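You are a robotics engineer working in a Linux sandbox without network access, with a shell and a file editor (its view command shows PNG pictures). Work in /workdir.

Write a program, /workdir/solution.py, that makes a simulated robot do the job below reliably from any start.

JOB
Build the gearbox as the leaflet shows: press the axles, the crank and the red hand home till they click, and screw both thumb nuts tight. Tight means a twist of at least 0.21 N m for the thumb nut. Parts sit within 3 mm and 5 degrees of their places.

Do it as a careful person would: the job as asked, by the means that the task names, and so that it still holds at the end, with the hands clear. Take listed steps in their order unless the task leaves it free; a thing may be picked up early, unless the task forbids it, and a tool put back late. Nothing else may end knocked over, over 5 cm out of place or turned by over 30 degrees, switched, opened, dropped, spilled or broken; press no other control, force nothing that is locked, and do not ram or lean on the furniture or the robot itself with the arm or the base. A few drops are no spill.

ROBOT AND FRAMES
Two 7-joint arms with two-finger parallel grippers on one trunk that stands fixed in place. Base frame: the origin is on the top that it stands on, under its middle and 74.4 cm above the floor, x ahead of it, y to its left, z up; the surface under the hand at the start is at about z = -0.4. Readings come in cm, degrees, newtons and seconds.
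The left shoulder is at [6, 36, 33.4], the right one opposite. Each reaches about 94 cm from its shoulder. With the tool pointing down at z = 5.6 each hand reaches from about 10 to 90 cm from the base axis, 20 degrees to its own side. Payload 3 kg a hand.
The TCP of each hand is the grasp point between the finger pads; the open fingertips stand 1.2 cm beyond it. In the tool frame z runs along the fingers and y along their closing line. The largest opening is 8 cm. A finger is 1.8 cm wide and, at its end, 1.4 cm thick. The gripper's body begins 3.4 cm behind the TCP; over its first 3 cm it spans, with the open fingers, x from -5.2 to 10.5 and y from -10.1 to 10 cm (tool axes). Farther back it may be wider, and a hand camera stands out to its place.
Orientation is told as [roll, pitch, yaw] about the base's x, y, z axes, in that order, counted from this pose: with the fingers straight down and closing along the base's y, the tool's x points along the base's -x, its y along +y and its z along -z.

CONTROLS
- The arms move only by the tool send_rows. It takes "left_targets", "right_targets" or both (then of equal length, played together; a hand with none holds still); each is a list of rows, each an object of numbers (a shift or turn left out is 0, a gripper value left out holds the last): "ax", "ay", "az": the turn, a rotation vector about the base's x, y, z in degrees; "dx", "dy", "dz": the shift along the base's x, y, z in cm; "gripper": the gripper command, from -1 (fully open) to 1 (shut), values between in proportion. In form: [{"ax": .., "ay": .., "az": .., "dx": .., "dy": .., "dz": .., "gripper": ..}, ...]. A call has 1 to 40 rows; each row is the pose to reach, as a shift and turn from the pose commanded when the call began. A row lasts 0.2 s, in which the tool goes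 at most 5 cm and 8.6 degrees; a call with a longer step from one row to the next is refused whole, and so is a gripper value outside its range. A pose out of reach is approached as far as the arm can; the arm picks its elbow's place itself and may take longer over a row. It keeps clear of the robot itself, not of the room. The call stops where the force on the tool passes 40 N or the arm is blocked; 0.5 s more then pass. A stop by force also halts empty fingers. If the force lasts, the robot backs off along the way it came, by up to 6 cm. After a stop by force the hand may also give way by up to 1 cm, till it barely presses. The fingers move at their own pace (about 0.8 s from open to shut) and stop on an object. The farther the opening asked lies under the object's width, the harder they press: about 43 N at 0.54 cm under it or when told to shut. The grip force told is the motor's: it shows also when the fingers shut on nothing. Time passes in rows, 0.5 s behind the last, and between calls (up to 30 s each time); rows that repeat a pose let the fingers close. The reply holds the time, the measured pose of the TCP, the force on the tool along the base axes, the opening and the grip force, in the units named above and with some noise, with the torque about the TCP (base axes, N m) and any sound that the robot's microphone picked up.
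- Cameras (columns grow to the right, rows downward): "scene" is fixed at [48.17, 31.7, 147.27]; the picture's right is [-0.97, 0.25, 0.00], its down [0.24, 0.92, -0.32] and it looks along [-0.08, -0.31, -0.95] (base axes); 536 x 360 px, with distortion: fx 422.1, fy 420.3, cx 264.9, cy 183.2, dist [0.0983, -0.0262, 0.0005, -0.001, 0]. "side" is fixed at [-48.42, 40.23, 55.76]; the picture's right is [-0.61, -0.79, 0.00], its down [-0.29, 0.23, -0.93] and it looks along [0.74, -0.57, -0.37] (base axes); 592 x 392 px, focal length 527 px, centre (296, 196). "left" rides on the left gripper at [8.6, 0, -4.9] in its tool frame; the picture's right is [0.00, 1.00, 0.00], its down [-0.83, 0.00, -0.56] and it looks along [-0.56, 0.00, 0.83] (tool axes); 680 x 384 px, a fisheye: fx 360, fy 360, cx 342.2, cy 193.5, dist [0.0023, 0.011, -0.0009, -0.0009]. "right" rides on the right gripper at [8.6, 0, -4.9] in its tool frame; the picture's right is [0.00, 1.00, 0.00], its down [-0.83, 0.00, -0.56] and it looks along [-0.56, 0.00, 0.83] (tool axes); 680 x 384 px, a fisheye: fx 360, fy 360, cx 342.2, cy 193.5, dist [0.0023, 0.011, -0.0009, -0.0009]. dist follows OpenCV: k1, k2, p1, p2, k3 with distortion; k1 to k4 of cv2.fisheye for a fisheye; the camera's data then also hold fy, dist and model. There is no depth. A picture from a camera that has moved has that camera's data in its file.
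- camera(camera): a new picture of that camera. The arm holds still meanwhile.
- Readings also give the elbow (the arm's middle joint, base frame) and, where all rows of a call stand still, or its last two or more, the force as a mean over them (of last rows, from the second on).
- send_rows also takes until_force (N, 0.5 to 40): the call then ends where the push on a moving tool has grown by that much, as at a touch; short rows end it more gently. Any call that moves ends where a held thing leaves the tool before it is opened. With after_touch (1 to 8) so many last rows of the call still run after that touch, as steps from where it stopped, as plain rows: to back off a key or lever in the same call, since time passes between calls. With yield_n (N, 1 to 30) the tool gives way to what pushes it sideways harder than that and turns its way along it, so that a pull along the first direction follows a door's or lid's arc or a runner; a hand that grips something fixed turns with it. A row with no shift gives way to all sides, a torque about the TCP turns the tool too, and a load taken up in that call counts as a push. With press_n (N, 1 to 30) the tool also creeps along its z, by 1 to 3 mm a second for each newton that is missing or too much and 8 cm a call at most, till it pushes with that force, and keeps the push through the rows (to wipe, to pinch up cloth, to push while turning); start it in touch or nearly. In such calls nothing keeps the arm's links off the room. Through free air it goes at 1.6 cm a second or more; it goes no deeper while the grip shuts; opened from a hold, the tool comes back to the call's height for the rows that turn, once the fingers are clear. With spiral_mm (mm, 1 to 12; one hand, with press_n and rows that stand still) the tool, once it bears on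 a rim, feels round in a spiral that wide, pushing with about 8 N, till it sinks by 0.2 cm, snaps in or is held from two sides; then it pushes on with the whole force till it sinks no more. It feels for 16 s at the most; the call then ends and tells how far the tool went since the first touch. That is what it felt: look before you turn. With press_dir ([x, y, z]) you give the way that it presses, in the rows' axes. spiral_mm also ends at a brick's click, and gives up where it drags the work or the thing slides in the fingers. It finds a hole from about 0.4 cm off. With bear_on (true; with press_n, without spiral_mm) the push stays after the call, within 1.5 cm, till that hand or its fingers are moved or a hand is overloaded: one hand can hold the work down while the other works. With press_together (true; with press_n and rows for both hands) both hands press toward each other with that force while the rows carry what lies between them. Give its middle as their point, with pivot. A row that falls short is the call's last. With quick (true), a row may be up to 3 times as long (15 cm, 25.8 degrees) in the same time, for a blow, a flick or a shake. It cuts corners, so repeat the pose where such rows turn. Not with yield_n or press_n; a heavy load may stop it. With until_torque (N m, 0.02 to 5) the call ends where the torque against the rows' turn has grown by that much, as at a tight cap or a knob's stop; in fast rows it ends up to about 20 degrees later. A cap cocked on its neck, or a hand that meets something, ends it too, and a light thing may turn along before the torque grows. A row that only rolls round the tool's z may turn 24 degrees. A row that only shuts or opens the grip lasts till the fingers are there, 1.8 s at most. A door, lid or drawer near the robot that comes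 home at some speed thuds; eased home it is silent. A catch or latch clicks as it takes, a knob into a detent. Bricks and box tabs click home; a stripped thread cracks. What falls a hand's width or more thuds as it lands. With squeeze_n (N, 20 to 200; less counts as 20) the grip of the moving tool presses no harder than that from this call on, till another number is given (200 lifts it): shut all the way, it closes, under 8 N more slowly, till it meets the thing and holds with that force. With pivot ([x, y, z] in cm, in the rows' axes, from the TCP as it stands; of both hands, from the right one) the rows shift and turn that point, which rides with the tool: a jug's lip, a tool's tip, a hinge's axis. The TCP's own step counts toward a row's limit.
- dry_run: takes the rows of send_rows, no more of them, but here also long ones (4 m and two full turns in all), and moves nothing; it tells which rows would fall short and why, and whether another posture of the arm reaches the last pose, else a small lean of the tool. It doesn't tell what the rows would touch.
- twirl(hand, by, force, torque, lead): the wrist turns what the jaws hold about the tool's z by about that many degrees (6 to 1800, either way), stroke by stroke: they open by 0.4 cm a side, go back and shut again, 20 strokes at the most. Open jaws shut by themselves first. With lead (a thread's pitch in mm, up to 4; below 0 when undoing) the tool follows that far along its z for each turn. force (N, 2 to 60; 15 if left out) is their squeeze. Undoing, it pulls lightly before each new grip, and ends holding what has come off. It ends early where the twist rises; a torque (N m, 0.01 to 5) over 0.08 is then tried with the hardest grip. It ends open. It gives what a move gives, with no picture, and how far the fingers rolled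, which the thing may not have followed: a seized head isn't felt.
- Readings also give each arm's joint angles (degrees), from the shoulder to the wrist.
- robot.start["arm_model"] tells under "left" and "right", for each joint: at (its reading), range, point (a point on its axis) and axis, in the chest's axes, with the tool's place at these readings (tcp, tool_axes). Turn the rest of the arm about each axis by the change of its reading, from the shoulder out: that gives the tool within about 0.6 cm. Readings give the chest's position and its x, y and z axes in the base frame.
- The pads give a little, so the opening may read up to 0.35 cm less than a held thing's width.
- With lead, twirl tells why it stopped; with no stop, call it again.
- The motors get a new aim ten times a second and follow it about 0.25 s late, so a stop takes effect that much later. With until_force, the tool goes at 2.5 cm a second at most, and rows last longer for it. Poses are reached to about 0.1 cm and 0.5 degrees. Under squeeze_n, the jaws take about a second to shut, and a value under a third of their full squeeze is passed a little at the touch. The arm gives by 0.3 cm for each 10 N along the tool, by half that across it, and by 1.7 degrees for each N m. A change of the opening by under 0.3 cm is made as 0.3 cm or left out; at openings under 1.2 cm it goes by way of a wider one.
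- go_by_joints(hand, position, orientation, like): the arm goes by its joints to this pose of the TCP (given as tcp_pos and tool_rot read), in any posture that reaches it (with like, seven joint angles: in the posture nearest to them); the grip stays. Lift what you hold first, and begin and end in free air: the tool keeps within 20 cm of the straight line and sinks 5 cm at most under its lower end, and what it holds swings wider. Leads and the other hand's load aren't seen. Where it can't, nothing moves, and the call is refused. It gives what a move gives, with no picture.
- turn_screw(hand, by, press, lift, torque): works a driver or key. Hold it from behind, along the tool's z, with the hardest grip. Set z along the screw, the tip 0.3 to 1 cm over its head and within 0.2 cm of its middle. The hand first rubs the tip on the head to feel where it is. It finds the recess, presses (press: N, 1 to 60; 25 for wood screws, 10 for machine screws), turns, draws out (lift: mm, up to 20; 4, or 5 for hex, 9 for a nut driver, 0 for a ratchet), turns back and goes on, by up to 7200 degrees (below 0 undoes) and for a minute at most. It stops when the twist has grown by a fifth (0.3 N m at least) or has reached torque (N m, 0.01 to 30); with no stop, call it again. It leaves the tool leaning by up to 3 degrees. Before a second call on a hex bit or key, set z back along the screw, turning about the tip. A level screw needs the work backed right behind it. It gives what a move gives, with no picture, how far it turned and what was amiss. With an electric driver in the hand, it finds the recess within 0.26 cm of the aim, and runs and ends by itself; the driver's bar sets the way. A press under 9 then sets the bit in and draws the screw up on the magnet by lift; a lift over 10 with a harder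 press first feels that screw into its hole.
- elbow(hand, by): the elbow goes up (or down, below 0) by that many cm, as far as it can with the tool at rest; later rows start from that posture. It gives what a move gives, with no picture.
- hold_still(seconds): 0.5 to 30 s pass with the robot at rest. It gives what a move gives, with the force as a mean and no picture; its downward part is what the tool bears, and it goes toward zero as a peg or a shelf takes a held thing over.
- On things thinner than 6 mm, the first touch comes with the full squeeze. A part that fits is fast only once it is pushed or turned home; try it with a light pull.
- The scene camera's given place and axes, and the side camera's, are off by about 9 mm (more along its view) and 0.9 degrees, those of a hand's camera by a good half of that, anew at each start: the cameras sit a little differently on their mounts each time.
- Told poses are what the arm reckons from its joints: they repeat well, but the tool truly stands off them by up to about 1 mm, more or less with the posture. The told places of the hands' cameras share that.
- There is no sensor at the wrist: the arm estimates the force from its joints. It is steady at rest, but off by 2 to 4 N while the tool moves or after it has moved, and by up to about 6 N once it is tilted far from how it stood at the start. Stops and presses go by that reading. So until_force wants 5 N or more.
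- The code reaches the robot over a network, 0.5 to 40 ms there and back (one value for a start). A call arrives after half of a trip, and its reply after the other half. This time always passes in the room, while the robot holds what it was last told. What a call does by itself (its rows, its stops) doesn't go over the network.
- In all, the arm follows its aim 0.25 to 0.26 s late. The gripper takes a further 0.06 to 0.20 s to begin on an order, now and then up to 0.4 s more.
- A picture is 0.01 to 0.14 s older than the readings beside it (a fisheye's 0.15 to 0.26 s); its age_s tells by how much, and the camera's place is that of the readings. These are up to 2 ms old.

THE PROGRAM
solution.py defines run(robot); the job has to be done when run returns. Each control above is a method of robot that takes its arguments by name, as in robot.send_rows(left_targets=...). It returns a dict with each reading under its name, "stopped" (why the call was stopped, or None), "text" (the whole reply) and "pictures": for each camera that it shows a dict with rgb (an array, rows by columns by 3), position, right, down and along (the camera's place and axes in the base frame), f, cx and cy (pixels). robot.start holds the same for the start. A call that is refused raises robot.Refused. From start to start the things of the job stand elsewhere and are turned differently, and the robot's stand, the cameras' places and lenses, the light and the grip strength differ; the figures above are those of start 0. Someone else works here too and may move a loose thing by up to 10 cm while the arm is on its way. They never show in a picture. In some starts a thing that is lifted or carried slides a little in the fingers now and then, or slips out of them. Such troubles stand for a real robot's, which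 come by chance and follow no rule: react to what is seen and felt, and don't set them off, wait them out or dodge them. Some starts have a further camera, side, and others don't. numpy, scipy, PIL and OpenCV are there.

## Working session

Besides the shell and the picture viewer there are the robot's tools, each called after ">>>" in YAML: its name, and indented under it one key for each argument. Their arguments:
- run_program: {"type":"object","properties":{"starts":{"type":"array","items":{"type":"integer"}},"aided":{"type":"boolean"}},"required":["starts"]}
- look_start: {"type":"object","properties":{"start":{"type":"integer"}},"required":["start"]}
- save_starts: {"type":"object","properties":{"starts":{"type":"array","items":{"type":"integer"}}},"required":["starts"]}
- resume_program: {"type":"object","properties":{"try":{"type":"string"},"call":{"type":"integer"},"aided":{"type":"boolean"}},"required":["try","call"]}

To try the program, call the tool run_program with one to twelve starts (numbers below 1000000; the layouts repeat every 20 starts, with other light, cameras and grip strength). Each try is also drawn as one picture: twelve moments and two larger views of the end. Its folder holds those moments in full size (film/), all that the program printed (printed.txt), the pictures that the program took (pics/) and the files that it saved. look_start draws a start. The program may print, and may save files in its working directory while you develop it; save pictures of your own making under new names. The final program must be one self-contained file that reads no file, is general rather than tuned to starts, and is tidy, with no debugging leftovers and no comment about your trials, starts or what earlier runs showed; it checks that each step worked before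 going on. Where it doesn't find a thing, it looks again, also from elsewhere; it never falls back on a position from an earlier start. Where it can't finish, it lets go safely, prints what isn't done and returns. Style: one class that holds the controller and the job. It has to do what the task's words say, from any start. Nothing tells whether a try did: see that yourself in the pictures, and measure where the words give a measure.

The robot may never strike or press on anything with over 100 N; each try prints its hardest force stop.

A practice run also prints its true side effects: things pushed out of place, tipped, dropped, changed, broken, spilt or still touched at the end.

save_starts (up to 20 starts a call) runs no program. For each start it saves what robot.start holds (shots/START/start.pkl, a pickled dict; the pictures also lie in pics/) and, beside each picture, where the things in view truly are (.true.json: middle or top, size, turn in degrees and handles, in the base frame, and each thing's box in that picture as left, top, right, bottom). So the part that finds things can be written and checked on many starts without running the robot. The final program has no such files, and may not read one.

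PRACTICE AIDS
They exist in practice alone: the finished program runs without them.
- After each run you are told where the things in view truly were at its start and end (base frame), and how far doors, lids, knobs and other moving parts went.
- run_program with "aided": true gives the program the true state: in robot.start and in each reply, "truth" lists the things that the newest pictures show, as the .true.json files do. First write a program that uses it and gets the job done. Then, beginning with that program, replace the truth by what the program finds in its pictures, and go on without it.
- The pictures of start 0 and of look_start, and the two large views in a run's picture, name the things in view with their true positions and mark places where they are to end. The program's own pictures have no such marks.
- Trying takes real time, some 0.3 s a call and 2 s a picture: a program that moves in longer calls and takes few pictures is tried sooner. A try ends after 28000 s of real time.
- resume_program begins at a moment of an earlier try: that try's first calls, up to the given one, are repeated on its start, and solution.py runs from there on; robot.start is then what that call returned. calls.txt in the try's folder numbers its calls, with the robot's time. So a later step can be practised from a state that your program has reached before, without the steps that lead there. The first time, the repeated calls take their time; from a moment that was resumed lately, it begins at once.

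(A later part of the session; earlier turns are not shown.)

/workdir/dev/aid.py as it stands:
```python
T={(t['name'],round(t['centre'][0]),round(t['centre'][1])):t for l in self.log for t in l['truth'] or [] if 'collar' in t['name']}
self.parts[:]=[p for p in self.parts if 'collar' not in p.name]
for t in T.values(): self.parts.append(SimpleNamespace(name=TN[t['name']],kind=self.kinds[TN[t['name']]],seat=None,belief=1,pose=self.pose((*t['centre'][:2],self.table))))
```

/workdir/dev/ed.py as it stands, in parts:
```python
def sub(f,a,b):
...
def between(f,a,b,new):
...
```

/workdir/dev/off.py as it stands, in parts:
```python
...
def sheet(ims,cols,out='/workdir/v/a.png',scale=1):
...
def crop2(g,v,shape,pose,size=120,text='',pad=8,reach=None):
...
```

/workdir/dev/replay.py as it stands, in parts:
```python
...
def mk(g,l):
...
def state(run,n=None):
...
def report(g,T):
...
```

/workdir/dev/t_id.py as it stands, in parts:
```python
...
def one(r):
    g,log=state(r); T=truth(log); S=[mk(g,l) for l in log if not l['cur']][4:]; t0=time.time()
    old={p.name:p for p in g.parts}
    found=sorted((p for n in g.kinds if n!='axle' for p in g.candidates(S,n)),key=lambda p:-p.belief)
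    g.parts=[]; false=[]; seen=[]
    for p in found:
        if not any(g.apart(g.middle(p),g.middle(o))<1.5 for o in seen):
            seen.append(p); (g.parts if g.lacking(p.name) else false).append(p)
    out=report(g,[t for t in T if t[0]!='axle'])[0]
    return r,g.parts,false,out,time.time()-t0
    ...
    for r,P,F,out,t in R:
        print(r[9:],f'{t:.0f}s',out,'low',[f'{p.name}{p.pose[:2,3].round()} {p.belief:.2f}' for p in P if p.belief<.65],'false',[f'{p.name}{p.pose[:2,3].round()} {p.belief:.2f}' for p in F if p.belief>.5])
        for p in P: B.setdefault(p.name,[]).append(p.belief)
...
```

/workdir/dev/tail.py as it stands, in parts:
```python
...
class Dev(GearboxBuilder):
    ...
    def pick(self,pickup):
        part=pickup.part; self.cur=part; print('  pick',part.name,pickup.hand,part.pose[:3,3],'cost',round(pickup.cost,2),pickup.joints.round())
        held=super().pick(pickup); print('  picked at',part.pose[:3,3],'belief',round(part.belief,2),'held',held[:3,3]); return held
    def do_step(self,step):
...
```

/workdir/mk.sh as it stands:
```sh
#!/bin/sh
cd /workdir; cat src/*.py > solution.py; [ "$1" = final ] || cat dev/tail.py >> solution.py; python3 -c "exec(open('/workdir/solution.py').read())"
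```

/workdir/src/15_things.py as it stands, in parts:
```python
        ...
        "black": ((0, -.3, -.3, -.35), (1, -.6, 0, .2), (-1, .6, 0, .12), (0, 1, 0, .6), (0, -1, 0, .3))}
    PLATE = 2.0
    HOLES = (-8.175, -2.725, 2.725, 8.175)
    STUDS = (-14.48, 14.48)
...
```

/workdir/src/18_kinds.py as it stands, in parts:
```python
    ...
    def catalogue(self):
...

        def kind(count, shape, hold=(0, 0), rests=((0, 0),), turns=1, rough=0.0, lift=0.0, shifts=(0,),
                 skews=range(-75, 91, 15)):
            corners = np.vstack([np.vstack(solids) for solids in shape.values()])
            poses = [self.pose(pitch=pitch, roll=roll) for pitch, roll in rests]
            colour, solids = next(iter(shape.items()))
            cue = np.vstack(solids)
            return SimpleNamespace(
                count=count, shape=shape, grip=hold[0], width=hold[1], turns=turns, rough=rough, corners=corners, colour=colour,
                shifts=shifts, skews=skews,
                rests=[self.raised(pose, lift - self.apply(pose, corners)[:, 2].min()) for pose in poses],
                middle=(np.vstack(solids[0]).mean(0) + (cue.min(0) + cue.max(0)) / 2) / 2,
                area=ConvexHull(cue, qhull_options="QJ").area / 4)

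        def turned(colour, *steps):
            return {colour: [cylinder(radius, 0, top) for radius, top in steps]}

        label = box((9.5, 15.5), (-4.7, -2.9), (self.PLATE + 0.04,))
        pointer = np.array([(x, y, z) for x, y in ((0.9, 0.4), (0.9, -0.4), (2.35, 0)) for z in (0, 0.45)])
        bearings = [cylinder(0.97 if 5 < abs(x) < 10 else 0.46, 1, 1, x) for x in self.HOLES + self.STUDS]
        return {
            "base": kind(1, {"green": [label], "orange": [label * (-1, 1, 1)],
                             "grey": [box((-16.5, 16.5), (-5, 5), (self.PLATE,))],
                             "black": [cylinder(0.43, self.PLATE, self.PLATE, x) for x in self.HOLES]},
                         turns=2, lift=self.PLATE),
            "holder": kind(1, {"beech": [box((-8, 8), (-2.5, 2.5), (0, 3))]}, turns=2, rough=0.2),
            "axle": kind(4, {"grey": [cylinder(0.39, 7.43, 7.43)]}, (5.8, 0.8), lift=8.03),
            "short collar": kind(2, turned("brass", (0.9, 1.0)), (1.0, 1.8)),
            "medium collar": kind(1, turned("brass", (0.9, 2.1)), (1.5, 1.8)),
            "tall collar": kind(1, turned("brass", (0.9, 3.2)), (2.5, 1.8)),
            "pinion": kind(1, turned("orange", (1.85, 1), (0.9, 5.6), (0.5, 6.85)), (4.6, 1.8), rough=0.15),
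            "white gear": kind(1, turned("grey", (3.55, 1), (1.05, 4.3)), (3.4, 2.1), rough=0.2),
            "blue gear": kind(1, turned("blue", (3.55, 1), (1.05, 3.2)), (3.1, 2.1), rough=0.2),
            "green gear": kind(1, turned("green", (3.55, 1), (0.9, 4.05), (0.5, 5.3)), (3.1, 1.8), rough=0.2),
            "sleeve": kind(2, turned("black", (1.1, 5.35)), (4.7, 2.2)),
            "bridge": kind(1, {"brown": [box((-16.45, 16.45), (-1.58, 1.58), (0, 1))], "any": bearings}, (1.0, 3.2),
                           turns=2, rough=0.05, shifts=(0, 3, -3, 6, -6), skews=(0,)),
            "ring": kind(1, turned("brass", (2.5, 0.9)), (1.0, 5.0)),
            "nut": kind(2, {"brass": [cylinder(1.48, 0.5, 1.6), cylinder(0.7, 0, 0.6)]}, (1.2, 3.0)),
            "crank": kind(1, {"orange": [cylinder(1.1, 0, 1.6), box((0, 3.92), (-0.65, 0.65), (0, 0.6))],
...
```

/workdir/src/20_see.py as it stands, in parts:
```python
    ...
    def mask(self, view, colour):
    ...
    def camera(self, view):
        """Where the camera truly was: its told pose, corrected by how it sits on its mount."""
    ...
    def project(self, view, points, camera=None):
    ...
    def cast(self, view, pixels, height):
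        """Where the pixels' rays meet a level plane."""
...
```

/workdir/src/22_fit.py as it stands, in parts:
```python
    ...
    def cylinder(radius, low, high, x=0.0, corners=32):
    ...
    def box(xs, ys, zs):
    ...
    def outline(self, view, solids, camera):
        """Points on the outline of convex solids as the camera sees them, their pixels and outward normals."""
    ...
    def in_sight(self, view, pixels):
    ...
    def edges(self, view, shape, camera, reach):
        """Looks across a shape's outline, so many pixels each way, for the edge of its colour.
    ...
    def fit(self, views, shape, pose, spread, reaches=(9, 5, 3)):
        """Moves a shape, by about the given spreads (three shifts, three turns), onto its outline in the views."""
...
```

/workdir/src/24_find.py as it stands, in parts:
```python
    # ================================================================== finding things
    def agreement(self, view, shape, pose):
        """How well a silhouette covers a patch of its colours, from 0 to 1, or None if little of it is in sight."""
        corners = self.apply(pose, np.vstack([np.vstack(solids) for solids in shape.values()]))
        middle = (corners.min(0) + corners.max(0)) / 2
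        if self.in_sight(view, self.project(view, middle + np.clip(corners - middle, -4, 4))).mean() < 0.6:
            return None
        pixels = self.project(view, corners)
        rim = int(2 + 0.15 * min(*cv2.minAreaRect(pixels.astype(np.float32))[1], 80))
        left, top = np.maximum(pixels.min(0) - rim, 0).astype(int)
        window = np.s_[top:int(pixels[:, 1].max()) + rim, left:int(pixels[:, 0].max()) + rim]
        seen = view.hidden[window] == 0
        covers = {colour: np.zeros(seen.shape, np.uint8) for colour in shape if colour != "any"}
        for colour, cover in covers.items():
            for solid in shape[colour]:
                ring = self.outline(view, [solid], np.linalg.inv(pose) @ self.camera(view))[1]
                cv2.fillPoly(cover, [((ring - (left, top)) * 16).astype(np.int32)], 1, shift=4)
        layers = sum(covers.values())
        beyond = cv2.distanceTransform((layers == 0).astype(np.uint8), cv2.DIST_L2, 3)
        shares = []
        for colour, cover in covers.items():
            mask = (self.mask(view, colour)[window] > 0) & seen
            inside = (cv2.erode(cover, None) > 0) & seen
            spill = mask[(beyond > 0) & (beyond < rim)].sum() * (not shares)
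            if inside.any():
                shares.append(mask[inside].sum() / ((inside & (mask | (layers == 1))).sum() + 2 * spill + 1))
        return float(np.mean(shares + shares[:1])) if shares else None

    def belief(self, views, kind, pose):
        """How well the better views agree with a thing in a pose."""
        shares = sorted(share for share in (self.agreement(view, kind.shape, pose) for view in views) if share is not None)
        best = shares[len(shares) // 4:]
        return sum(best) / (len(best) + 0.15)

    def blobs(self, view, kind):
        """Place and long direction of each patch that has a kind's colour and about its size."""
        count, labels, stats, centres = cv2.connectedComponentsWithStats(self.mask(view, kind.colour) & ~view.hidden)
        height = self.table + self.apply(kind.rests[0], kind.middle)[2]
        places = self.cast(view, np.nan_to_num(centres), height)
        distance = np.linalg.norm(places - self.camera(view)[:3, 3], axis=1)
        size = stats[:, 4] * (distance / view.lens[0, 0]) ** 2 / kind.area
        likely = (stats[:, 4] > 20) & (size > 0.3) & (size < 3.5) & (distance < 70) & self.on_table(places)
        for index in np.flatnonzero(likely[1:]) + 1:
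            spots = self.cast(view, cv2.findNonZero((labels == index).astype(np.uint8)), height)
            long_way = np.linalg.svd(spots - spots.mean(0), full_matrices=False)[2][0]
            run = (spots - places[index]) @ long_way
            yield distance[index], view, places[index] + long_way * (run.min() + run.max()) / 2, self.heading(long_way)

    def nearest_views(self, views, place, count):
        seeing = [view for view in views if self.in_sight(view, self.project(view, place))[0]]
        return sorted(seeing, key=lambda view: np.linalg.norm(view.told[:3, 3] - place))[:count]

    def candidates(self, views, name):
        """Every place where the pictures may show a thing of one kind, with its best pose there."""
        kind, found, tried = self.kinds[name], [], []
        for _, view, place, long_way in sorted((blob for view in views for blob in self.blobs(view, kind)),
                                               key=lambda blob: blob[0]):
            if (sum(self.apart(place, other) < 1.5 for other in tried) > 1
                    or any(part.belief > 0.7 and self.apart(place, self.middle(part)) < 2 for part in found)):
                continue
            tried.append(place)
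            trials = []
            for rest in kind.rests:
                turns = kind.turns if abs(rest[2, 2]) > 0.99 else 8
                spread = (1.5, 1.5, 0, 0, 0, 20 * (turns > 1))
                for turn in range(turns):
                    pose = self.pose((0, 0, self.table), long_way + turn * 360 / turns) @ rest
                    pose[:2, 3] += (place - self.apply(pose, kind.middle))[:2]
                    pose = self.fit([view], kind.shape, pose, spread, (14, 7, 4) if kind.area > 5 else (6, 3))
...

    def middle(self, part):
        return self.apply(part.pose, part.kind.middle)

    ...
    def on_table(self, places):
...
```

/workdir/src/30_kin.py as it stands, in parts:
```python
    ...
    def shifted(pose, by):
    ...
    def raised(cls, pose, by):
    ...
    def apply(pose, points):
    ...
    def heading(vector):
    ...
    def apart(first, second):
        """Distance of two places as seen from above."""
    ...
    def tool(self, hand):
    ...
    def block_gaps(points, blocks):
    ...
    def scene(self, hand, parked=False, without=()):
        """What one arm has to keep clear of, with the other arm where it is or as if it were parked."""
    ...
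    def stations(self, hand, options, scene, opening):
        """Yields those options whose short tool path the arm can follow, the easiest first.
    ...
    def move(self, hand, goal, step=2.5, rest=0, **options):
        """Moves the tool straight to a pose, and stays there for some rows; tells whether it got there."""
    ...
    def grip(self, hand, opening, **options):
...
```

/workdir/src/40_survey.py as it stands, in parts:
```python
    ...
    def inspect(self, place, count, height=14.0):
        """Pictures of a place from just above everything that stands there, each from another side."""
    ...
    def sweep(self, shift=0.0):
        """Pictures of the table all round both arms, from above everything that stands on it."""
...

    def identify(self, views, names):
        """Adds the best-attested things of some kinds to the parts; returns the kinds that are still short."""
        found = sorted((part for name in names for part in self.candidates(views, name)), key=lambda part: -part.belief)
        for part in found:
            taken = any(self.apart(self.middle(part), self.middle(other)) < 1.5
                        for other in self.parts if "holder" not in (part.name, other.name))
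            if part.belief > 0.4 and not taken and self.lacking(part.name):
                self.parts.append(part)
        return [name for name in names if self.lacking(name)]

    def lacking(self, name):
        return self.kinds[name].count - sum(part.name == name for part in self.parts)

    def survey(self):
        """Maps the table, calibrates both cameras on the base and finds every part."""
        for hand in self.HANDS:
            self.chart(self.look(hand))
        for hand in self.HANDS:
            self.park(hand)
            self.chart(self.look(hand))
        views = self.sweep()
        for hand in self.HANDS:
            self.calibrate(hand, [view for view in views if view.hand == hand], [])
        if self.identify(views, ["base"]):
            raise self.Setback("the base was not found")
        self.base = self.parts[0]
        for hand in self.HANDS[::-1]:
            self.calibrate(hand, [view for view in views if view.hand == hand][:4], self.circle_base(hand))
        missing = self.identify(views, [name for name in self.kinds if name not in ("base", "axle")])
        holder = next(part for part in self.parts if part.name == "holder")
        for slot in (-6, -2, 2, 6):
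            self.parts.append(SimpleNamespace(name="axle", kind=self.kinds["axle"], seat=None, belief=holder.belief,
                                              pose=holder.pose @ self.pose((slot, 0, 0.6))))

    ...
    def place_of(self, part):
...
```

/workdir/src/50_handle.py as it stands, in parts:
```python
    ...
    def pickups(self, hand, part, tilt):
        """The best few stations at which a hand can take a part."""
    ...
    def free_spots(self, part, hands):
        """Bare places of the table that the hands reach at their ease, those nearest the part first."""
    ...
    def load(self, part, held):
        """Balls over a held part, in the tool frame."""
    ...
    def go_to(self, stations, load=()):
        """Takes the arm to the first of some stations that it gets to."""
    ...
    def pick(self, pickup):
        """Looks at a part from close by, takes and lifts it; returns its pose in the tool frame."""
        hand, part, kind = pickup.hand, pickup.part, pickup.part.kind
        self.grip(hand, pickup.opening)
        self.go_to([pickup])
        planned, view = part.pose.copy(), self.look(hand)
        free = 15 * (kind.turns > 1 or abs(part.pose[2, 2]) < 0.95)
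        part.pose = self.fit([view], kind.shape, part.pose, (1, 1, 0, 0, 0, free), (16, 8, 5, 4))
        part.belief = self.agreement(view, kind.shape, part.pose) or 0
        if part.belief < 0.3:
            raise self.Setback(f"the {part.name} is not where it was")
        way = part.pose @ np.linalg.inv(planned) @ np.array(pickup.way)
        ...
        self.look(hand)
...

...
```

View /workdir/v/a.png

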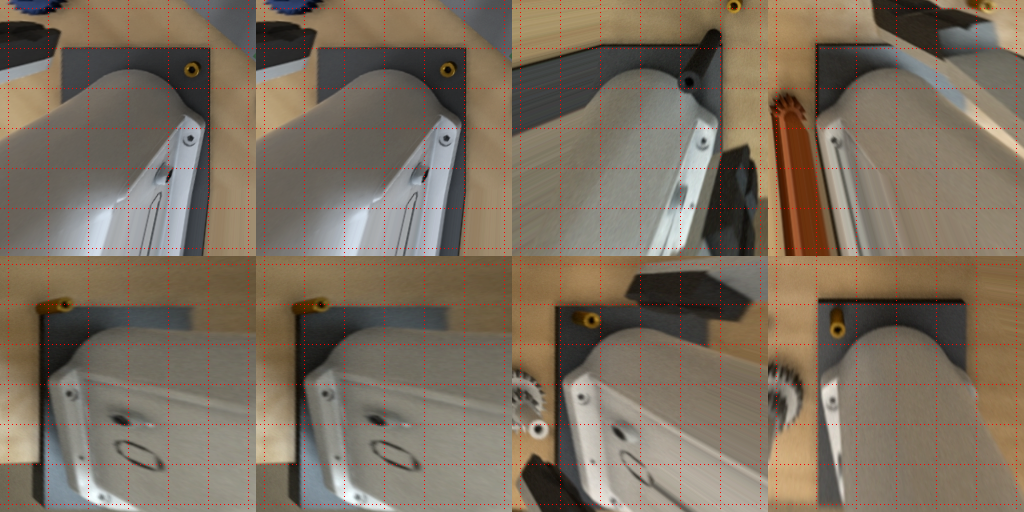

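```bash
cd /workdir/dev && python3 - <<'E'
exec(open('ed.py').read())
f='../src/24_find.py'
sub(f,'    def agreement(self, view, shape, pose):','''    def shape(self, kind, pose):
        """What shows of a thing: the arms' foot plates hide what stands low in them, and polished sides mirror the table."""
        low = kind.mirror
        if any((np.abs(pose[:3, 3] - shoulder + (3, 0, 0))[:2] < (13, 10)).all() for shoulder in self.shoulder.values()):
            low = np.clip(self.FOOT_PLATE - pose[2, 3], low, kind.height)
        low = (-99, -99, low if pose[2, 2] > 0.9 else 0)
        return {colour: [np.maximum(solid, low) for solid in solids] for colour, solids in kind.shape.items()}

    def agreement(self, view, shape, pose):''')
sub(f,'''        return float(np.mean(shares + shares[:1])) if shares else None
''','''        if "any" in shape:
            rows = self.edges(view, {"any": shape["any"]}, camera, 3)
            shares.append(np.sum(np.clip(rows[:, 8], 0, 1) * (np.abs(rows[:, 7]) < 2)) / (len(rows) + 1))
        return float(np.mean(shares + shares[:1])) if shares else None
''')
sub(f,"ring = self.outline(view, [solid], np.linalg.inv(pose) @ self.camera(view))[1]","ring = self.outline(view, [solid], camera)[1]")
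sub(f,"        pixels = self.project(view, corners)\n","        pixels, camera = self.project(view, corners), np.linalg.inv(pose) @ self.camera(view)\n")
between(f,'    def belief','    def middle','''    def belief(self, views, kind, pose):
        """How well the better views agree with a thing in a pose; one view alone leaves it in doubt."""
        shares = [self.agreement(view, self.shape(kind, pose), pose) for view in views]
        shares = sorted(share for share in shares if share is not None)
        best = shares[len(shares) // 4:]
        return sum(best) / max(len(best), 1.5)

    def blobs(self, view, kind, rest, support):
        """Place and long direction of each patch that could be a thing resting so on the table or on a block."""
        labels, stats, centres = cv2.connectedComponentsWithStats(self.mask(view, kind.colour) & ~view.hidden)[1:]
        height = (support[0, -1] if len(support) else self.table) + self.apply(rest, kind.middle)[2]
        places = self.cast(view, np.nan_to_num(centres), height)
        distance = np.linalg.norm(places - self.camera(view)[:3, 3], axis=1)
        size = stats[:, 4] * (distance / view.lens[0, 0]) ** 2 / kind.area
        likely = (stats[:, 4] > 20) & (size > 0.25) & (size < 3.5) & (distance < 70) & self.on_table(places)
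        if len(support):
            likely &= self.block_gaps(places * (1, 1, 0), support) < 1.5
        for index in np.flatnonzero(likely[1:]) + 1:
            spots = self.cast(view, cv2.findNonZero((labels == index).astype(np.uint8)), height)
            long_way = np.linalg.svd(spots - spots.mean(0), full_matrices=False)[2][0]
            run = (spots - places[index]) @ long_way
            unseen = (kind.length - np.ptp(run)) / 2
            for slide in (unseen, -unseen) if unseen > 1 else (0,):
                place = places[index] + long_way * ((run.min() + run.max()) / 2 + slide)
                yield distance[index] + 5 * abs(slide), view, place, self.heading(long_way)

    def nearest_views(self, views, place, count):
        seeing = [view for view in views if self.in_sight(view, self.project(view, place))[0]]
        return sorted(seeing, key=lambda view: np.linalg.norm(view.told[:3, 3] - place))[:count]

    def refit(self, views, kind, pose, reaches, rise=0.0, lean=0.0):
        """A thing's pose fitted to some views; it may also rise and lean by about so much."""
        turn = 20 * (kind.turns > 1 or abs(pose[2, 2]) < 0.999)
        return self.fit(views, self.shape(kind, pose), pose, (1.5, 1.5, rise, lean, lean, turn), reaches)

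    def candidates(self, views, name, fallen):
        """Every place where the pictures may show a thing of one kind, with its best pose there."""
        kind, found, blocks = self.kinds[name], [], self.blocks()
        supports = [blocks[:0]] + [block[None] for block in blocks if fallen and block[3:5].min() + block[5] > 1.3]
        for support, rest in product(supports, kind.rests + kind.falls * fallen):
            tried = []
            blobs = (blob for view in views for blob in self.blobs(view, kind, rest, support))
            for _, view, place, long_way in sorted(blobs, key=lambda blob: blob[0]):
                if (sum(self.apart(place, other) < 1.5 for other in tried) > 1 or self.claimed(place, kind, self.parts)
                        or self.claimed(place, kind, [part for part in found if part.belief > 0.88])):
                    continue
                tried.append(place)
                trials, turns = [], kind.turns if abs(rest[2, 2]) > 0.99 else 8
                for turn in range(turns):
                    pose = self.pose(yaw=long_way + turn * 360 / turns) @ rest
                    pose = self.shifted(pose, place - self.apply(pose, kind.middle))
                    pose = self.refit([view], kind, pose, (14, 7, 4) if kind.area > 5 else (6, 3))
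                    trials.append((self.agreement(view, self.shape(kind, pose), pose) or 0, pose))
                near = self.nearest_views(views, place, 6)
                for share, pose in sorted(trials, key=lambda trial: -trial[0])[:1 + turns // 4]:
                    if share > 0.35:
                        pose = self.refit(near, kind, pose, (9, 6, 4), 0.05)
                        found.append(self.part(name, pose, self.belief(near, kind, pose)))
                    if share > 0.35 and fallen:
                        pose = self.refit(near, kind, pose, (20, 14, 9, 6, 4), 1.0, 20)
                        found.append(self.part(name, pose, self.belief(near, kind, pose) - 0.06))
        return found

    def part(self, name, pose, belief):
        return SimpleNamespace(name=name, kind=self.kinds[name], pose=pose, seat=None, belief=belief)

    def claimed(self, place, kind, parts):
        """Whether one of some parts accounts for a kind's colour at a place."""
        return any(part.kind.colour == kind.colour and self.apart(place, self.middle(part)) < max(part.kind.width / 2, 1.4)
                   for part in parts)

''')
sub(f,'self.apply(part.pose, part.kind.middle)','self.apply(self.place_of(part), part.kind.middle)')
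f='../src/40_survey.py'
between(f,'    def identify','    def lacking','''    def identify(self, views, names, fallen=False):
        """Adds the things of some kinds to the parts, looking closer where in doubt; returns the kinds still short."""
        inspected, doubts = [], [None]
        while doubts and len(inspected) < 12:
            colours = {self.kinds[name].colour for name in names if self.lacking(name)}
            found = [part for name, kind in self.kinds.items() if kind.colour in colours
                     for part in self.candidates(views, name, fallen)]
            seen, doubts = list(self.parts), []
            for part in sorted(found, key=lambda part: -part.belief):
                if not self.claimed(self.middle(part), part.kind, seen):
                    seen.append(part)
                    close = any(self.apart(self.middle(part), place) < 3 for place in inspected)
                    if part.name in names and self.lacking(part.name) and part.belief > (0.55 if close else 0.75 + fallen):
                        self.parts.append(part)
                    elif part.belief > 0.35 and not close:
                        doubts.append(part)
            colours = {self.kinds[name].colour for name in names if self.lacking(name)}
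            doubts = {part.kind.colour: self.middle(part) for part in doubts[::-1] if part.kind.colour in colours}
            for place in doubts.values():
                inspected.append(place)
                views = views + self.inspect(place, 3)
        return [name for name in names if self.lacking(name)]

''')
sub(f,"""            self.parts.append(SimpleNamespace(name="axle", kind=self.kinds["axle"], seat=None, belief=holder.belief,
                                              pose=holder.pose @ self.pose((slot, 0, 0.6))))""","""            self.parts.append(self.part("axle", holder.pose @ self.pose((slot, 0, 0.6)), holder.belief))""")
f='../src/18_kinds.py'
between(f,'        def kind(','        def turned','''        def kind(count, shape, hold=(0, 0), rests=((0, 0),), falls=(), **traits):
            corners = np.vstack([np.vstack(solids) for solids in shape.values()])
            colour, solids = next(iter(shape.items()))
            cue = np.vstack(solids)

            def resting(pitch, roll=0):
                pose = self.pose(pitch=pitch, roll=roll)
                return self.raised(pose, -self.apply(pose, corners)[:, 2].min() * bool(pitch or roll))

            return SimpleNamespace(**{**dict(
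                count=count, shape=shape, grip=hold[0], width=hold[1], corners=corners, colour=colour,
                height=corners[:, 2].max(), length=np.ptp(cue, axis=0).max(),
                rests=[resting(*angles) for angles in rests], falls=[resting(*np.atleast_1d(angles)) for angles in falls],
                middle=(solids[0].mean(0) + (cue.min(0) + cue.max(0)) / 2) / 2,
                area=ConvexHull(cue, qhull_options="QJ").area / 4,
                turns=1, shifts=(0,), skews=range(-75, 91, 15), mirror=0.0), **traits})

''')
between(f,'        return {\n','','''        return {
            "base": kind(1, {"green": [label], "orange": [label * (-1, 1, 1)],
                             "grey": [box((-16.5, 16.5), (-5, 5), (self.PLATE,))],
                             "any": [cylinder(0.43, self.PLATE, self.PLATE, x) for x in self.HOLES]}, turns=2),
            "holder": kind(1, {"beech": [box((-8.5, 8.5), (-2.5, 2.5), (0, 3))]}, turns=2),
            "axle": kind(4, turned("steel", (0.39, 7.45)), (5.8, 0.8), falls=(90,), mirror=7.45),
            "short collar": kind(2, turned("brass", (0.9, 1.0)), (1.0, 1.8), falls=(90,)),
            "medium collar": kind(1, turned("brass", (0.9, 2.1)), (1.5, 1.8), falls=(90,)),
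            "tall collar": kind(1, turned("brass", (0.9, 3.2)), (2.5, 1.8), falls=(90,)),
            "pinion": kind(1, turned("orange", (1.85, 1), (0.9, 5.6), (0.5, 6.85)), (4.6, 1.8), falls=(103,)),
            "white gear": kind(1, turned("grey", (3.55, 1), (1.05, 4.3)), (3.4, 2.1), falls=(130,)),
            "blue gear": kind(1, turned("blue", (3.55, 1), (1.05, 3.2)), (3.1, 2.1), falls=(141,)),
            "green gear": kind(1, turned("green", (3.55, 1), (0.9, 4.05), (0.5, 5.3)), (3.1, 1.8), falls=(127,)),
            "sleeve": kind(2, turned("black", (1.1, 5.35)), (4.7, 2.2), falls=(90,)),
            "bridge": kind(1, {"brown": [box((-16.45, 16.45), (-1.58, 1.58), (0, 1))], "any": bearings}, (1.0, 3.2),
                           turns=2, shifts=(0, 3, -3, 6, -6), skews=(0,)),
            "ring": kind(1, turned("brass", (2.5, 0.9)), (1.0, 5.0)),
            "nut": kind(2, {"brass": [cylinder(1.48, 0.5, 1.6), cylinder(0.7, 0, 0.6)]}, (1.2, 3.0), falls=(90, 180)),
            "crank": kind(1, {"orange": [cylinder(1.1, 0, 1.6), box((0, 3.92), (-0.65, 0.65), (0, 0.6))],
                              "black": [cylinder(0.57, 0.6, 2.8, 3.33)]}, (1.1, 2.2), ((6.5, 90), (6.5, -90), (0, 0)),
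                          turns=8, skews=(0, 20, -20)),
            "red hand": kind(1, {"red": [cylinder(1.1, 0, 1.6), pointer]}, (1.1, 2.2),
                             falls=((28, 90), (28, -90), (0, 180)), turns=12, skews=(0, 20, -20))}
''')
sub('../src/15_things.py','    PLATE = 2.0\n','    FOOT_PLATE = 0.2\n    PLATE = 2.0\n')
sub('../src/15_things.py','        "blue":','        "steel": ((-.5, -.85, 0, -.14), (0, 1, 0, .55)),\n        "blue":')
f='../src/50_handle.py'
between(f,'        free = 15 * (kind.turns','        if part.belief < 0.3','''        part.pose = self.refit([view], kind, part.pose, (24, 14, 8, 5, 4))
        part.belief = self.agreement(view, self.shape(kind, part.pose), part.pose) or 0
''')
sub('t_id.py','g.candidates(S,n)','g.candidates(S,n,False)')
sub('t_id.py','    old={p.name:p for p in g.parts}\n','    g.parts=[]\n')
sub('t_id.py',"if p.belief>.5])","if p.belief>(.7 if p.name in('bridge','holder') else .55)])")
sub('t_id.py',"    out=report(g,[t for t in T if t[0]!='axle'])[0]","    h=[p for p in g.parts if p.name=='holder'][0]\n    g.parts+=[g.part('axle',h.pose@g.pose((s,0,.6)),1) for s in (-6,-2,2,6)]\n    out=report(g,T)[0]")
E
export OMP_NUM_THREADS=1; python3 t_id.py
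```

```text
20 12s [] low [] false ['holder[35.  8.] 0.74', 'base[ 44. -37.] 0.55']
21 11s [] low [] false ['bridge[ 40. -15.] 0.73', 'base[63. 30.] 0.57']
22 14s [] low [] false ['bridge[42. -6.] 0.71', 'white gear[ 5. 42.] 0.62', 'base[24. 18.] 0.61', 'white gear[32. -9.] 0.55']
23 11s [] low [] false ['base[31. 11.] 0.82', 'medium collar[ 53. -13.] 0.56', 'base[34. 27.] 0.55']
24 12s [] low [] false ['bridge[42.  7.] 0.72', 'base[35. 17.] 0.58', 'base[37. 10.] 0.57', 'base[34. 28.] 0.56']
25 11s [] low [] false ['base[15. 33.] 0.65', 'base[20. 36.] 0.59', 'base[58.  7.] 0.57', 'base[37. 35.] 0.56', 'base[52. 62.] 0.55']
26 10s [] low [] false ['base[ 9. -6.] 0.62', 'base[22.  9.] 0.59', 'base[13. 13.] 0.58']
27 12s [] low [] false ['bridge[40. 10.] 0.72', 'base[40. 28.] 0.64', 'white gear[-12.   9.] 0.56']
28 11s [] low [] false ['bridge[42. 10.] 0.76', 'base[33. 22.] 0.58', 'base[ 3. 48.] 0.56']
30 12s [] low [] false ['base[16. 30.] 0.61', 'base[12. 32.] 0.57']
31 10s [] low [] false ['holder[50. 45.] 0.73', 'base[ 7. 26.] 0.61', 'base[41. 19.] 0.59', 'base[14. 27.] 0.56', 'base[-21. -12.] 0.56', 'base[ 3. 27.] 0.56', 'base[2. 1.] 0.55']
32 14s [] low [] false ['bridge[45. 11.] 0.71', 'base[15. 38.] 0.63', 'base[16. 33.] 0.61', 'base[32. 18.] 0.59', 'base[40. 10.] 0.59']
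33 13s [] low [] false ['base[44. 35.] 0.57', 'base[67.  7.] 0.57', 'white gear[0. 2.] 0.55']
34 13s [] low [] false ['bridge[ 62. -14.] 0.72', 'base[16.  6.] 0.69', 'base[53. 33.] 0.60', 'sleeve[-39. -20.] 0.59', 'base[ 20. -20.] 0.57']
35 13s ['blue gear@[19. 49.] 0.6', 'axle@[23. 37.] 0.5'] low [] false ['base[ 5. 24.] 0.57', 'base[22.  8.] 0.57']
36 13s [] low [] false ['holder[26. 30.] 0.76', 'base[11.  4.] 0.60', 'base[27. 13.] 0.56']
37 12s [] low [] false ['base[59. 17.] 0.55']
38 12s [] low [] false []
39 11s [] low [] false ['holder[29. 32.] 0.75', 'bridge[12. 21.] 0.72', 'white gear[13. 29.] 0.58', 'base[34. -1.] 0.55', 'white gear[ 13. -29.] 0.55']
{'nut': (0.73, 0.98), 'crank': (0.76, 0.88), 'base': (0.95, 1.0), 'short collar': (0.74, 0.93), 'ring': (0.92, 0.94), 'holder': (0.83, 0.88), 'medium collar': (0.73, 0.94), 'green gear': (0.9, 0.95), 'blue gear': (0.83, 0.95), 'tall collar': (0.9, 0.94), 'red hand': (0.82, 0.93), 'white gear': (0.71, 0.91), 'bridge': (0.88, 0.92), 'pinion': (0.85, 0.92), 'sleeve': (0.73, 0.85), 'axle': (1, 1.0)}
```

```bash
cd /workdir && cat > dev/fresh.py <<'E'
import pickle
self.steps=[]
def save(): self.states[self.n]=pickle.dumps(dict({k:getattr(self,k) for k in 'parts base seating table wood margin free walls tints'.split()},left=1))
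B=self.base.pose; H=[p for p in self.parts if p.name=='holder'][0].pose
for name,where,tilt,fall in [('axle',self.apply(B,(8.175,0,1.6)),0,0),('axle',self.apply(B,(-5,0,2)),10,2),('axle',None,10,3),('axle',self.apply(B,(0,4,2)),10,2),('tall collar',self.apply(B,(11,1,2)),35,2),('sleeve',None,20,2),('pinion',None,45,1),('short collar',None,45,6),('nut',None,45,7),('red hand',None,45,6),('white gear',self.apply(B,(0,6,2)),0,2),('blue gear',None,45,8)]:
  try:
    ps=[s for p in self.parts if p.name==name for h in self.HANDS for s in self.pickups(h,p,0)] or [s for p in self.parts if p.name==name for h in self.HANDS for s in self.pickups(h,p,20)]
    if not ps: continue
    pk=min(ps,key=lambda s:s.cost); part=pk.part; h=pk.hand; held=self.pick(pk)
    if where is None: where=self.free_spots(part,(h,))[0]
    opts=[]
    for yaw in range(0,360,30):
        t=self.pose(yaw=yaw,pitch=tilt+np.degrees(np.arctan2(held[0,2],-held[2,2])))@self.DOWN
        t[:3,3]=(*(where-(t@held)[:3,3])[:2],where[2]+fall-self.apply(t@held,part.kind.corners)[:,2].min()); opts.append(SimpleNamespace(way=[self.raised(t,5),t],cost=0))
    s=next(self.stations(h,opts,self.scene(h,True,[part]),4),None)
    self.parts[:]=[p for p in self.parts if p is not part]
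    if s: self.go_to([s],self.load(part,held)); self.move(h,s.way[1],.3,until_force=10)
    self.grip(h,part.kind.width+1.5); self.move(h,self.raised(self.aim[h],5)); save()
    print('DROP',self.n,name,where); self.inspect(np.r_[(self.tool(h)@held)[:2,3],self.table+1],3,16)
  except self.Setback as e: print('Setback:',e); self.grip(h,6); self.parts[:]=[p for p in self.parts if p is not part]
save(); print('DROP',self.n,'sweep'); self.cur=None; self.sweep()
E
: > dev/aid.py; ./mk.sh
```

```text
(no output)
```

>>> run_program:
  starts: [41,43,48,57]
  aided: true

```text
start 41: the program ran to its end; ended at 609 s after 414 calls; force stops 0; side effects: none; picture: runs/029_start41/film.png
truly, at the start (base frame, cm): gearbox base middle [27.7, 32.7, 5.3], turned -94.0 degrees; short brass collar middle [18.1, -7.3, 0.4], turned 37.0 degrees; short brass collar middle [42.3, -11.7, 0.4], turned 104.0 degrees; medium brass collar middle [33.7, 5.7, 0.9], turned 151.0 degrees; tall brass collar middle [15.4, 3.7, 1.5], turned -176.0 degrees; input pinion middle [34.0, 58.4, 3.3], turned 165.0 degrees; double gear middle [11.7, 23.1, 2.0], turned 70.0 degrees; double gear middle [35.3, 77.5, 1.5], turned 23.0 degrees; output gear middle [41.9, 4.4, 2.5], turned -87.0 degrees; pillar sleeve middle [46.3, 35.0, 2.5], turned 85.0 degrees; pillar sleeve middle [9.8, 14.4, 2.5], turned 174.0 degrees; wooden bridge middle [39.5, 26.5, 0.4], turned -93.0 degrees; scale ring middle [28.0, -7.5, 0.3], turned 2.0 degrees; steel axle middle [23.6, 67.6, 4.2], turned -167.0 degrees; steel axle middle [24.5, 63.7, 4.2], turned -167.0 degrees; steel axle middle [25.4, 59.8, 4.2], turned -167.0 degrees
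truly, at the end (base frame, cm): gearbox base middle [27.7, 32.7, 5.3], turned -94.0 degrees; short brass collar middle [18.1, -7.3, 0.4], turned 37.0 degrees; short brass collar middle [43.1, -8.5, 0.4], turned 167.0 degrees; medium brass collar middle [33.7, 5.7, 0.9], turned 151.0 degrees; tall brass collar middle [20.6, 12.8, 0.8], turned -155.0 degrees; input pinion middle [43.3, 61.4, 1.3], turned -61.0 degrees; double gear middle [11.7, 23.1, 2.0], turned 70.0 degrees; double gear middle [37.0, 65.7, 1.5], turned 123.0 degrees; output gear middle [41.9, 4.4, 2.5], turned -87.0 degrees; pillar sleeve middle [42.9, 50.0, 2.5], turned 112.0 degrees; pillar sleeve middle [9.8, 14.4, 2.5], turned 174.0 degrees; wooden bridge middle [39.5, 26.5, 0.4], turned -93.0 degrees; scale ring middle [28.0, -7.5, 0.3], turned 2.0 degrees; steel axle middle [23.6, 67.6, 4.2], turned -171.0 degrees; steel axle middle [24.5, 63.7, 4.2], turned -176.0 degrees; steel axle middle [31.3, 76.2, 0.3], turned 142.0 degrees

start 43: the program ran to its end; ended at 687 s after 417 calls; force stops 0; side effects: none; picture: runs/029_start43/film.png
truly, at the start (base frame, cm): gearbox base middle [30.6, 15.5, 4.5], turned -90.0 degrees; short brass collar middle [27.1, -5.3, -0.4], turned 91.0 degrees; short brass collar middle [31.8, -12.1, -0.4], turned -19.0 degrees; medium brass collar middle [15.0, 15.3, 0.1], turned 174.0 degrees; tall brass collar middle [35.9, -34.9, 0.7], turned -66.0 degrees; input pinion middle [52.6, 29.9, 2.5], turned -142.0 degrees; double gear middle [40.0, -13.2, 1.2], turned 19.0 degrees; double gear middle [7.1, 52.0, 0.7], turned -153.0 degrees; output gear middle [46.1, -24.4, 1.7], turned 13.0 degrees; pillar sleeve middle [48.9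, 46.9, 1.8], turned 0.0 degrees; pillar sleeve middle [38.9, 13.7, 1.8], turned -69.0 degrees; wooden bridge middle [43.9, 19.5, -0.4], turned -91.0 degrees; scale ring middle [54.8, -12.8, -0.5], turned 128.0 degrees; steel axle middle [27.1, 50.5, 3.4], turned -177.0 degrees; steel axle middle [27.2, 46.5, 3.4], turned -177.0 degrees; steel axle middle [27.4, 42.5, 3.4], turned -177.0 degrees
truly, at the end (base frame, cm): gearbox base middle [30.6, 15.5, 4.5], turned -90.0 degrees; short brass collar middle [27.1, -5.3, -0.4], turned 91.0 degrees; short brass collar middle [28.0, -9.0, -0.4], turned -22.0 degrees; medium brass collar middle [15.0, 15.3, 0.1], turned 174.0 degrees; tall brass collar middle [33.9, 4.5, 2.0], turned -91.0 degrees; input pinion middle [62.5, 51.8, 0.5], turned -17.0 degrees; double gear middle [39.2, 16.6, 2.3], turned 47.0 degrees; double gear middle [7.1, 52.0, 0.7], turned -153.0 degrees; output gear middle [46.1, -24.4, 1.7], turned 13.0 degrees; pillar sleeve middle [48.9, 46.9, 1.8], turned 0.0 degrees; pillar sleeve middle [43.1, -4.1, 1.8], turned -111.0 degrees; wooden bridge middle [44.2, 19.5, -0.4], turned -90.0 degrees; scale ring middle [54.8, -12.8, -0.5], turned 128.0 degrees; steel axle middle [38.3, 11.9, -0.5], turned 16.0 degrees; steel axle middle [30.6, 7.3, 4.5], turned 17.0 degrees; steel axle middle [38.8, 20.6, -0.5], turned 11.0 degrees

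start 48: the program ran to its end; ended at 565 s after 363 calls; force stops 0; side effects: none; picture: runs/029_start48/film.png
truly, at the start (base frame, cm): gearbox base middle [30.5, 22.8, 4.7], turned -86.0 degrees; short brass collar middle [46.6, 22.4, -0.2], turned 160.0 degrees; short brass collar middle [39.2, -6.3, -0.2], turned 17.0 degrees; medium brass collar middle [27.2, -30.8, 0.3], turned -151.0 degrees; tall brass collar middle [21.5, 11.6, 0.9], turned 9.0 degrees; input pinion middle [5.2, 55.0, 2.7], turned -116.0 degrees; double gear middle [37.5, -15.9, 1.4], turned -140.0 degrees; double gear middle [42.8, 53.8, 0.9], turned -94.0 degrees; output gear middle [16.4, -12.8, 1.9], turned 85.0 degrees; pillar sleeve middle [50.4, 37.1, 2.0], turned 77.0 degrees; pillar sleeve middle [24.3, -13.3, 2.0], turned -163.0 degrees; wooden bridge middle [41.5, 21.5, -0.2], turned -87.0 degrees; scale ring middle [52.1, -7.4, -0.3], turned 164.0 degrees; steel axle middle [28.1, 55.6, 3.6], turned -167.0 degrees; steel axle middle [28.9, 51.7, 3.6], turned -167.0 degrees; steel axle middle [29.8, 47.8, 3.6], turned -167.0 degrees
truly, at the end (base frame, cm): gearbox base middle [30.5, 22.8, 4.7], turned -86.0 degrees; short brass collar middle [46.6, 22.4, -0.2], turned 160.0 degrees; short brass collar middle [36.2, -9.1, -0.2], turned -139.0 degrees; medium brass collar middle [27.2, -30.8, 0.3], turned -151.0 degrees; tall brass collar middle [33.5, 13.9, 2.2], turned 151.0 degrees; input pinion middle [5.2, 55.0, 2.7], turned -116.0 degrees; double gear middle [37.5, 23.1, 3.1], turned -89.0 degrees; double gear middle [37.8, 50.0, 0.9], turned -126.0 degrees; output gear middle [16.4, -12.8, 1.9], turned 85.0 degrees; pillar sleeve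 middle [50.4, 37.1, 2.0], turned 77.0 degrees; pillar sleeve middle [29.9, -17.1, 0.4], turned -154.0 degrees; wooden bridge middle [41.5, 21.5, -0.2], turned -87.0 degrees; scale ring middle [52.1, -7.4, -0.3], turned 164.0 degrees; steel axle middle [28.1, 55.6, 3.6], turned -168.0 degrees; steel axle middle [28.9, 51.7, 3.6], turned -168.0 degrees; steel axle middle [37.4, 18.9, -0.3], turned 19.0 degrees

start 57: the program ran to its end; ended at 465 s after 321 calls; force stops 0; side effects: none; picture: runs/029_start57/film.png
truly, at the start (base frame, cm): gearbox base middle [29.6, 10.8, 5.3], turned -88.0 degrees; short brass collar middle [54.4, -18.8, 0.4], turned -12.0 degrees; short brass collar middle [44.0, -33.5, 0.4], turned 148.0 degrees; medium brass collar middle [17.2, -0.3, 1.0], turned 78.0 degrees; tall brass collar middle [58.3, -22.5, 1.5], turned -174.0 degrees; input pinion middle [18.0, 14.9, 3.4], turned -39.0 degrees; double gear middle [10.3, -10.7, 2.1], turned -156.0 degrees; double gear middle [34.5, 52.8, 1.5], turned -139.0 degrees; output gear middle [29.6, -15.6, 2.6], turned -74.0 degrees; pillar sleeve middle [17.4, 8.1, 2.6], turned 143.0 degrees; pillar sleeve middle [44.4, -21.5, 2.6], turned -110.0 degrees; wooden bridge middle [40.3, 11.6, 0.4], turned -89.0 degrees; scale ring middle [25.3, -36.0, 0.4], turned -145.0 degrees; steel axle middle [21.3, 46.8, 4.3], turned -170.0 degrees; steel axle middle [22.1, 42.9, 4.3], turned -170.0 degrees; steel axle middle [22.8, 39.0, 4.3], turned -170.0 degrees
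truly, at the end (base frame, cm): gearbox base middle [29.6, 10.8, 5.3], turned -88.0 degrees; short brass collar middle [51.0, -21.3, 0.8], turned -60.0 degrees; short brass collar middle [44.0, -33.5, 0.4], turned 148.0 degrees; medium brass collar middle [17.2, -0.3, 1.0], turned 78.0 degrees; tall brass collar middle [32.1, 2.1, 2.8], turned 152.0 degrees; input pinion middle [17.5, 16.6, 1.3], turned -150.0 degrees; double gear middle [36.4, 11.1, 3.8], turned -120.0 degrees; double gear middle [33.5, 51.0, 1.5], turned 176.0 degrees; output gear middle [29.6, -15.6, 2.6], turned -74.0 degrees; pillar sleeve middle [17.4, 8.1, 2.6], turned 143.0 degrees; pillar sleeve middle [46.0, -21.9, 2.6], turned 137.0 degrees; wooden bridge middle [40.3, 11.6, 0.4], turned -89.0 degrees; scale ring middle [25.3, -36.0, 0.4], turned -145.0 degrees; steel axle middle [21.3, 46.8, 4.3], turned -170.0 degrees; steel axle middle [22.1, 42.9, 4.3], turned -170.0 degrees; steel axle middle [22.8, 39.0, 4.3], turned -170.0 degrees
```

```bash
cd /workdir && for s in 41 43 48 57; do echo == $s; grep -E "^DROP|Setback|Trace|Error|picked|left the tool|heard" runs/029_start$s/printed.txt | cut -c1-170 | sed 's/ held.*//; s/picked at/pk/' | tr '\n' ';' | tr -s ' '; echo; done; cd dev; python3 - <<'E'
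from replay import *
ims=[]
for s in (41,43,48,57):
    g,log=state(f'029_start{s}'); prev=None
    for l in [l for l in log if l['cur']=='axle' and 2.4<l['opening']<2.7][:3]:
        v=mk(g,l); k=g.kinds['axle']; pose=min((p[1] for p in l['parts'] if p[0]=='axle'),key=lambda p:g.apart(p[:3,3],g.apply(l['tool'],(0,0,4))))
        pose=g.refit([v],k,pose,(24,14,8,5,4)); ims.append(crop2(g,v,g.shape(k,pose),pose,110,f"{s} {g.agreement(v,g.shape(k,pose),pose):.2f}",20))
sheet(ims,12)
E
```

```text
== 41
 pk [24.46 63.68 0.46] belief 0.96;DROP 125 axle [27.05 24.56 1.46]; pk [23.57 67.6 0.46] belief 0.91;DROP 147 axle [27.98 37.7 1.86]; pk [25.38 59.72 0.46] belief 0.84;DROP 171 axle [34. 68. -0.14]; pk [26.26 55.89 0.46] belief 0.54;DROP 197 axle [31.62 32.43 1.86]; pk [15.36 3.73 -0.14] belief 0.89; #219 l go_b [27.25 6.51 11.62] [ -4.4 6.3 -70.4] F [-2.1 1.9 -2. ] Tz 0.05 op 0.0 26.7 the;Setback: the arm did not get there; pk [46.32 34.98 -0.14] belief 0.88;DROP 235 sleeve [43. 50. -0.14]; pk [33.96 58.49 -0.14] belief 0.9;DROP 259 pinion [37. 59. -0.14]; pk [ 42.25 -11.67 -0.14] belief 0.92;DROP 284 short collar [ 43. -13. -0.14]; pk [47.71 30.24 -0.12] belief 0.95;DROP 312 nut [46. 29. -0.14]; pk [49.3 9.19 -0.12] belief 0.95;DROP 337 red hand [52. 8. -0.14]; pk [35.1 77.43 -0.14] belief 0.87;DROP 362 blue gear [40. 68. -0.14];DROP 371 sweep;
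== 43
 pk [27.23 46.43 -0.35] belief 0.86;DROP 96 axle [30.56 7.33 0.7 ]; pk [27.4 42.49 -0.35] belief 0.86;DROP 125 axle [30.65 20.5 1.1 ]; pk [27.56 38.47 -0.35] belief 0.82;DROP 156 axle [43. 41. -0.9]; pk [27.03 50.46 -0.35] belief 0.81;DROP 182 axle [34.62 15.47 1.1 ]; pk [ 35.98 -34.94 -0.9 ] belief 0.87;DROP 207 tall collar [31.54 4.5 1.1 ]; pk [39.3 13.63 -0.9 ] belief 0.6;DROP 231 sleeve [43. -4. -0.9]; pk [52.54 29.89 -0.9 ] belief 0.89;DROP 259 pinion [58. 47. -0.9]; pk [ 31.77 -12.18 -0.9 ] belief 0.94;DROP 284 short collar [ 28. -13. -0.9]; pk [14.05 5.6 -0.89] belief 0.94;DROP 313 nut [ 25. -13. -0.9]; pk [20.23 5.02 -0.88] belief 0.99;DROP 338 red hand [ 25. -13. -0.9]; pk [ 39.97 -13.18 -0.9 ] belief 0.86;DROP 362 white gear [36.62 15.46 1.1 ];DROP 371 sweep;
== 48
Setback: the arm did not get there;Setback: the arm did not get there; pk [30.73 43.94 -0.13] belief 0.79;DROP 103 axle [43. 44. -0.68]; pk [29.82 47.88 -0.13] belief 0.93;DROP 131 axle [34.59 23.05 1.32]; pk [21.49 11.62 -0.69] belief 0.88;DROP 157 tall collar [32.44 11.86 1.32]; pk [ 24.36 -13.36 -0.69] belief 0.91;DROP 183 sleeve [ 28. -13. -0.68]; pk [39.21 -6.29 -0.68] belief 0.93;DROP 209 short collar [40. -7. -0.68]; pk [48.45 15.08 -0.68] belief 0.96;DROP 233 nut [52. 14. -0.68]; pk [52.24 23.02 -0.68] belief 0.96;DROP 261 red hand [52. 8. -0.68]; pk [ 37.55 -16.04 -0.68] belief 0.85;DROP 285 white gear [36.59 23.2 1.32]; pk [42.8 53.6 -0.7] belief 0.88;DROP 309 blue gear [43. 53. -0.68];DROP 318 sweep;
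== 57
 pk [ 58.34 -22.57 -0.06] belief 0.89;DROP 102 tall collar [31.03 -0.07 1.95]; pk [ 44.38 -21.49 -0.05] belief 0.74;DROP 126 sleeve [ 46. -22. -0.05]; pk [18.03 14.83 -0.05] belief 0.9;DROP 152 pinion [16. 23. -0.05]; pk [ 54.43 -18.78 -0.05] belief 0.92;Setback: the arm did not get there; #173 r send [ 55.95 -18.37 12.17] [ 0. 43.1 30.4] F [ 2.6 0.2 -1.8] Tz -0.01 op 6.02 0.1 {'heard': 'thud'}; pk [47.97 18.4 -0.05] belief 0.96;DROP 190 nut [46. 20. -0.05]; pk [ 43.59 -15.21 -0.06] belief 0.94;DROP 217 red hand [ 43. -16. -0.05]; pk [ 10.24 -10.7 -0.06] belief 0.86;DROP 247 white gear [35.6 11.12 1.95]; pk [34.44 52.66 -0.06] belief 0.89;DROP 271 blue gear [37. 53. -0.05];DROP 280 sweep;
```

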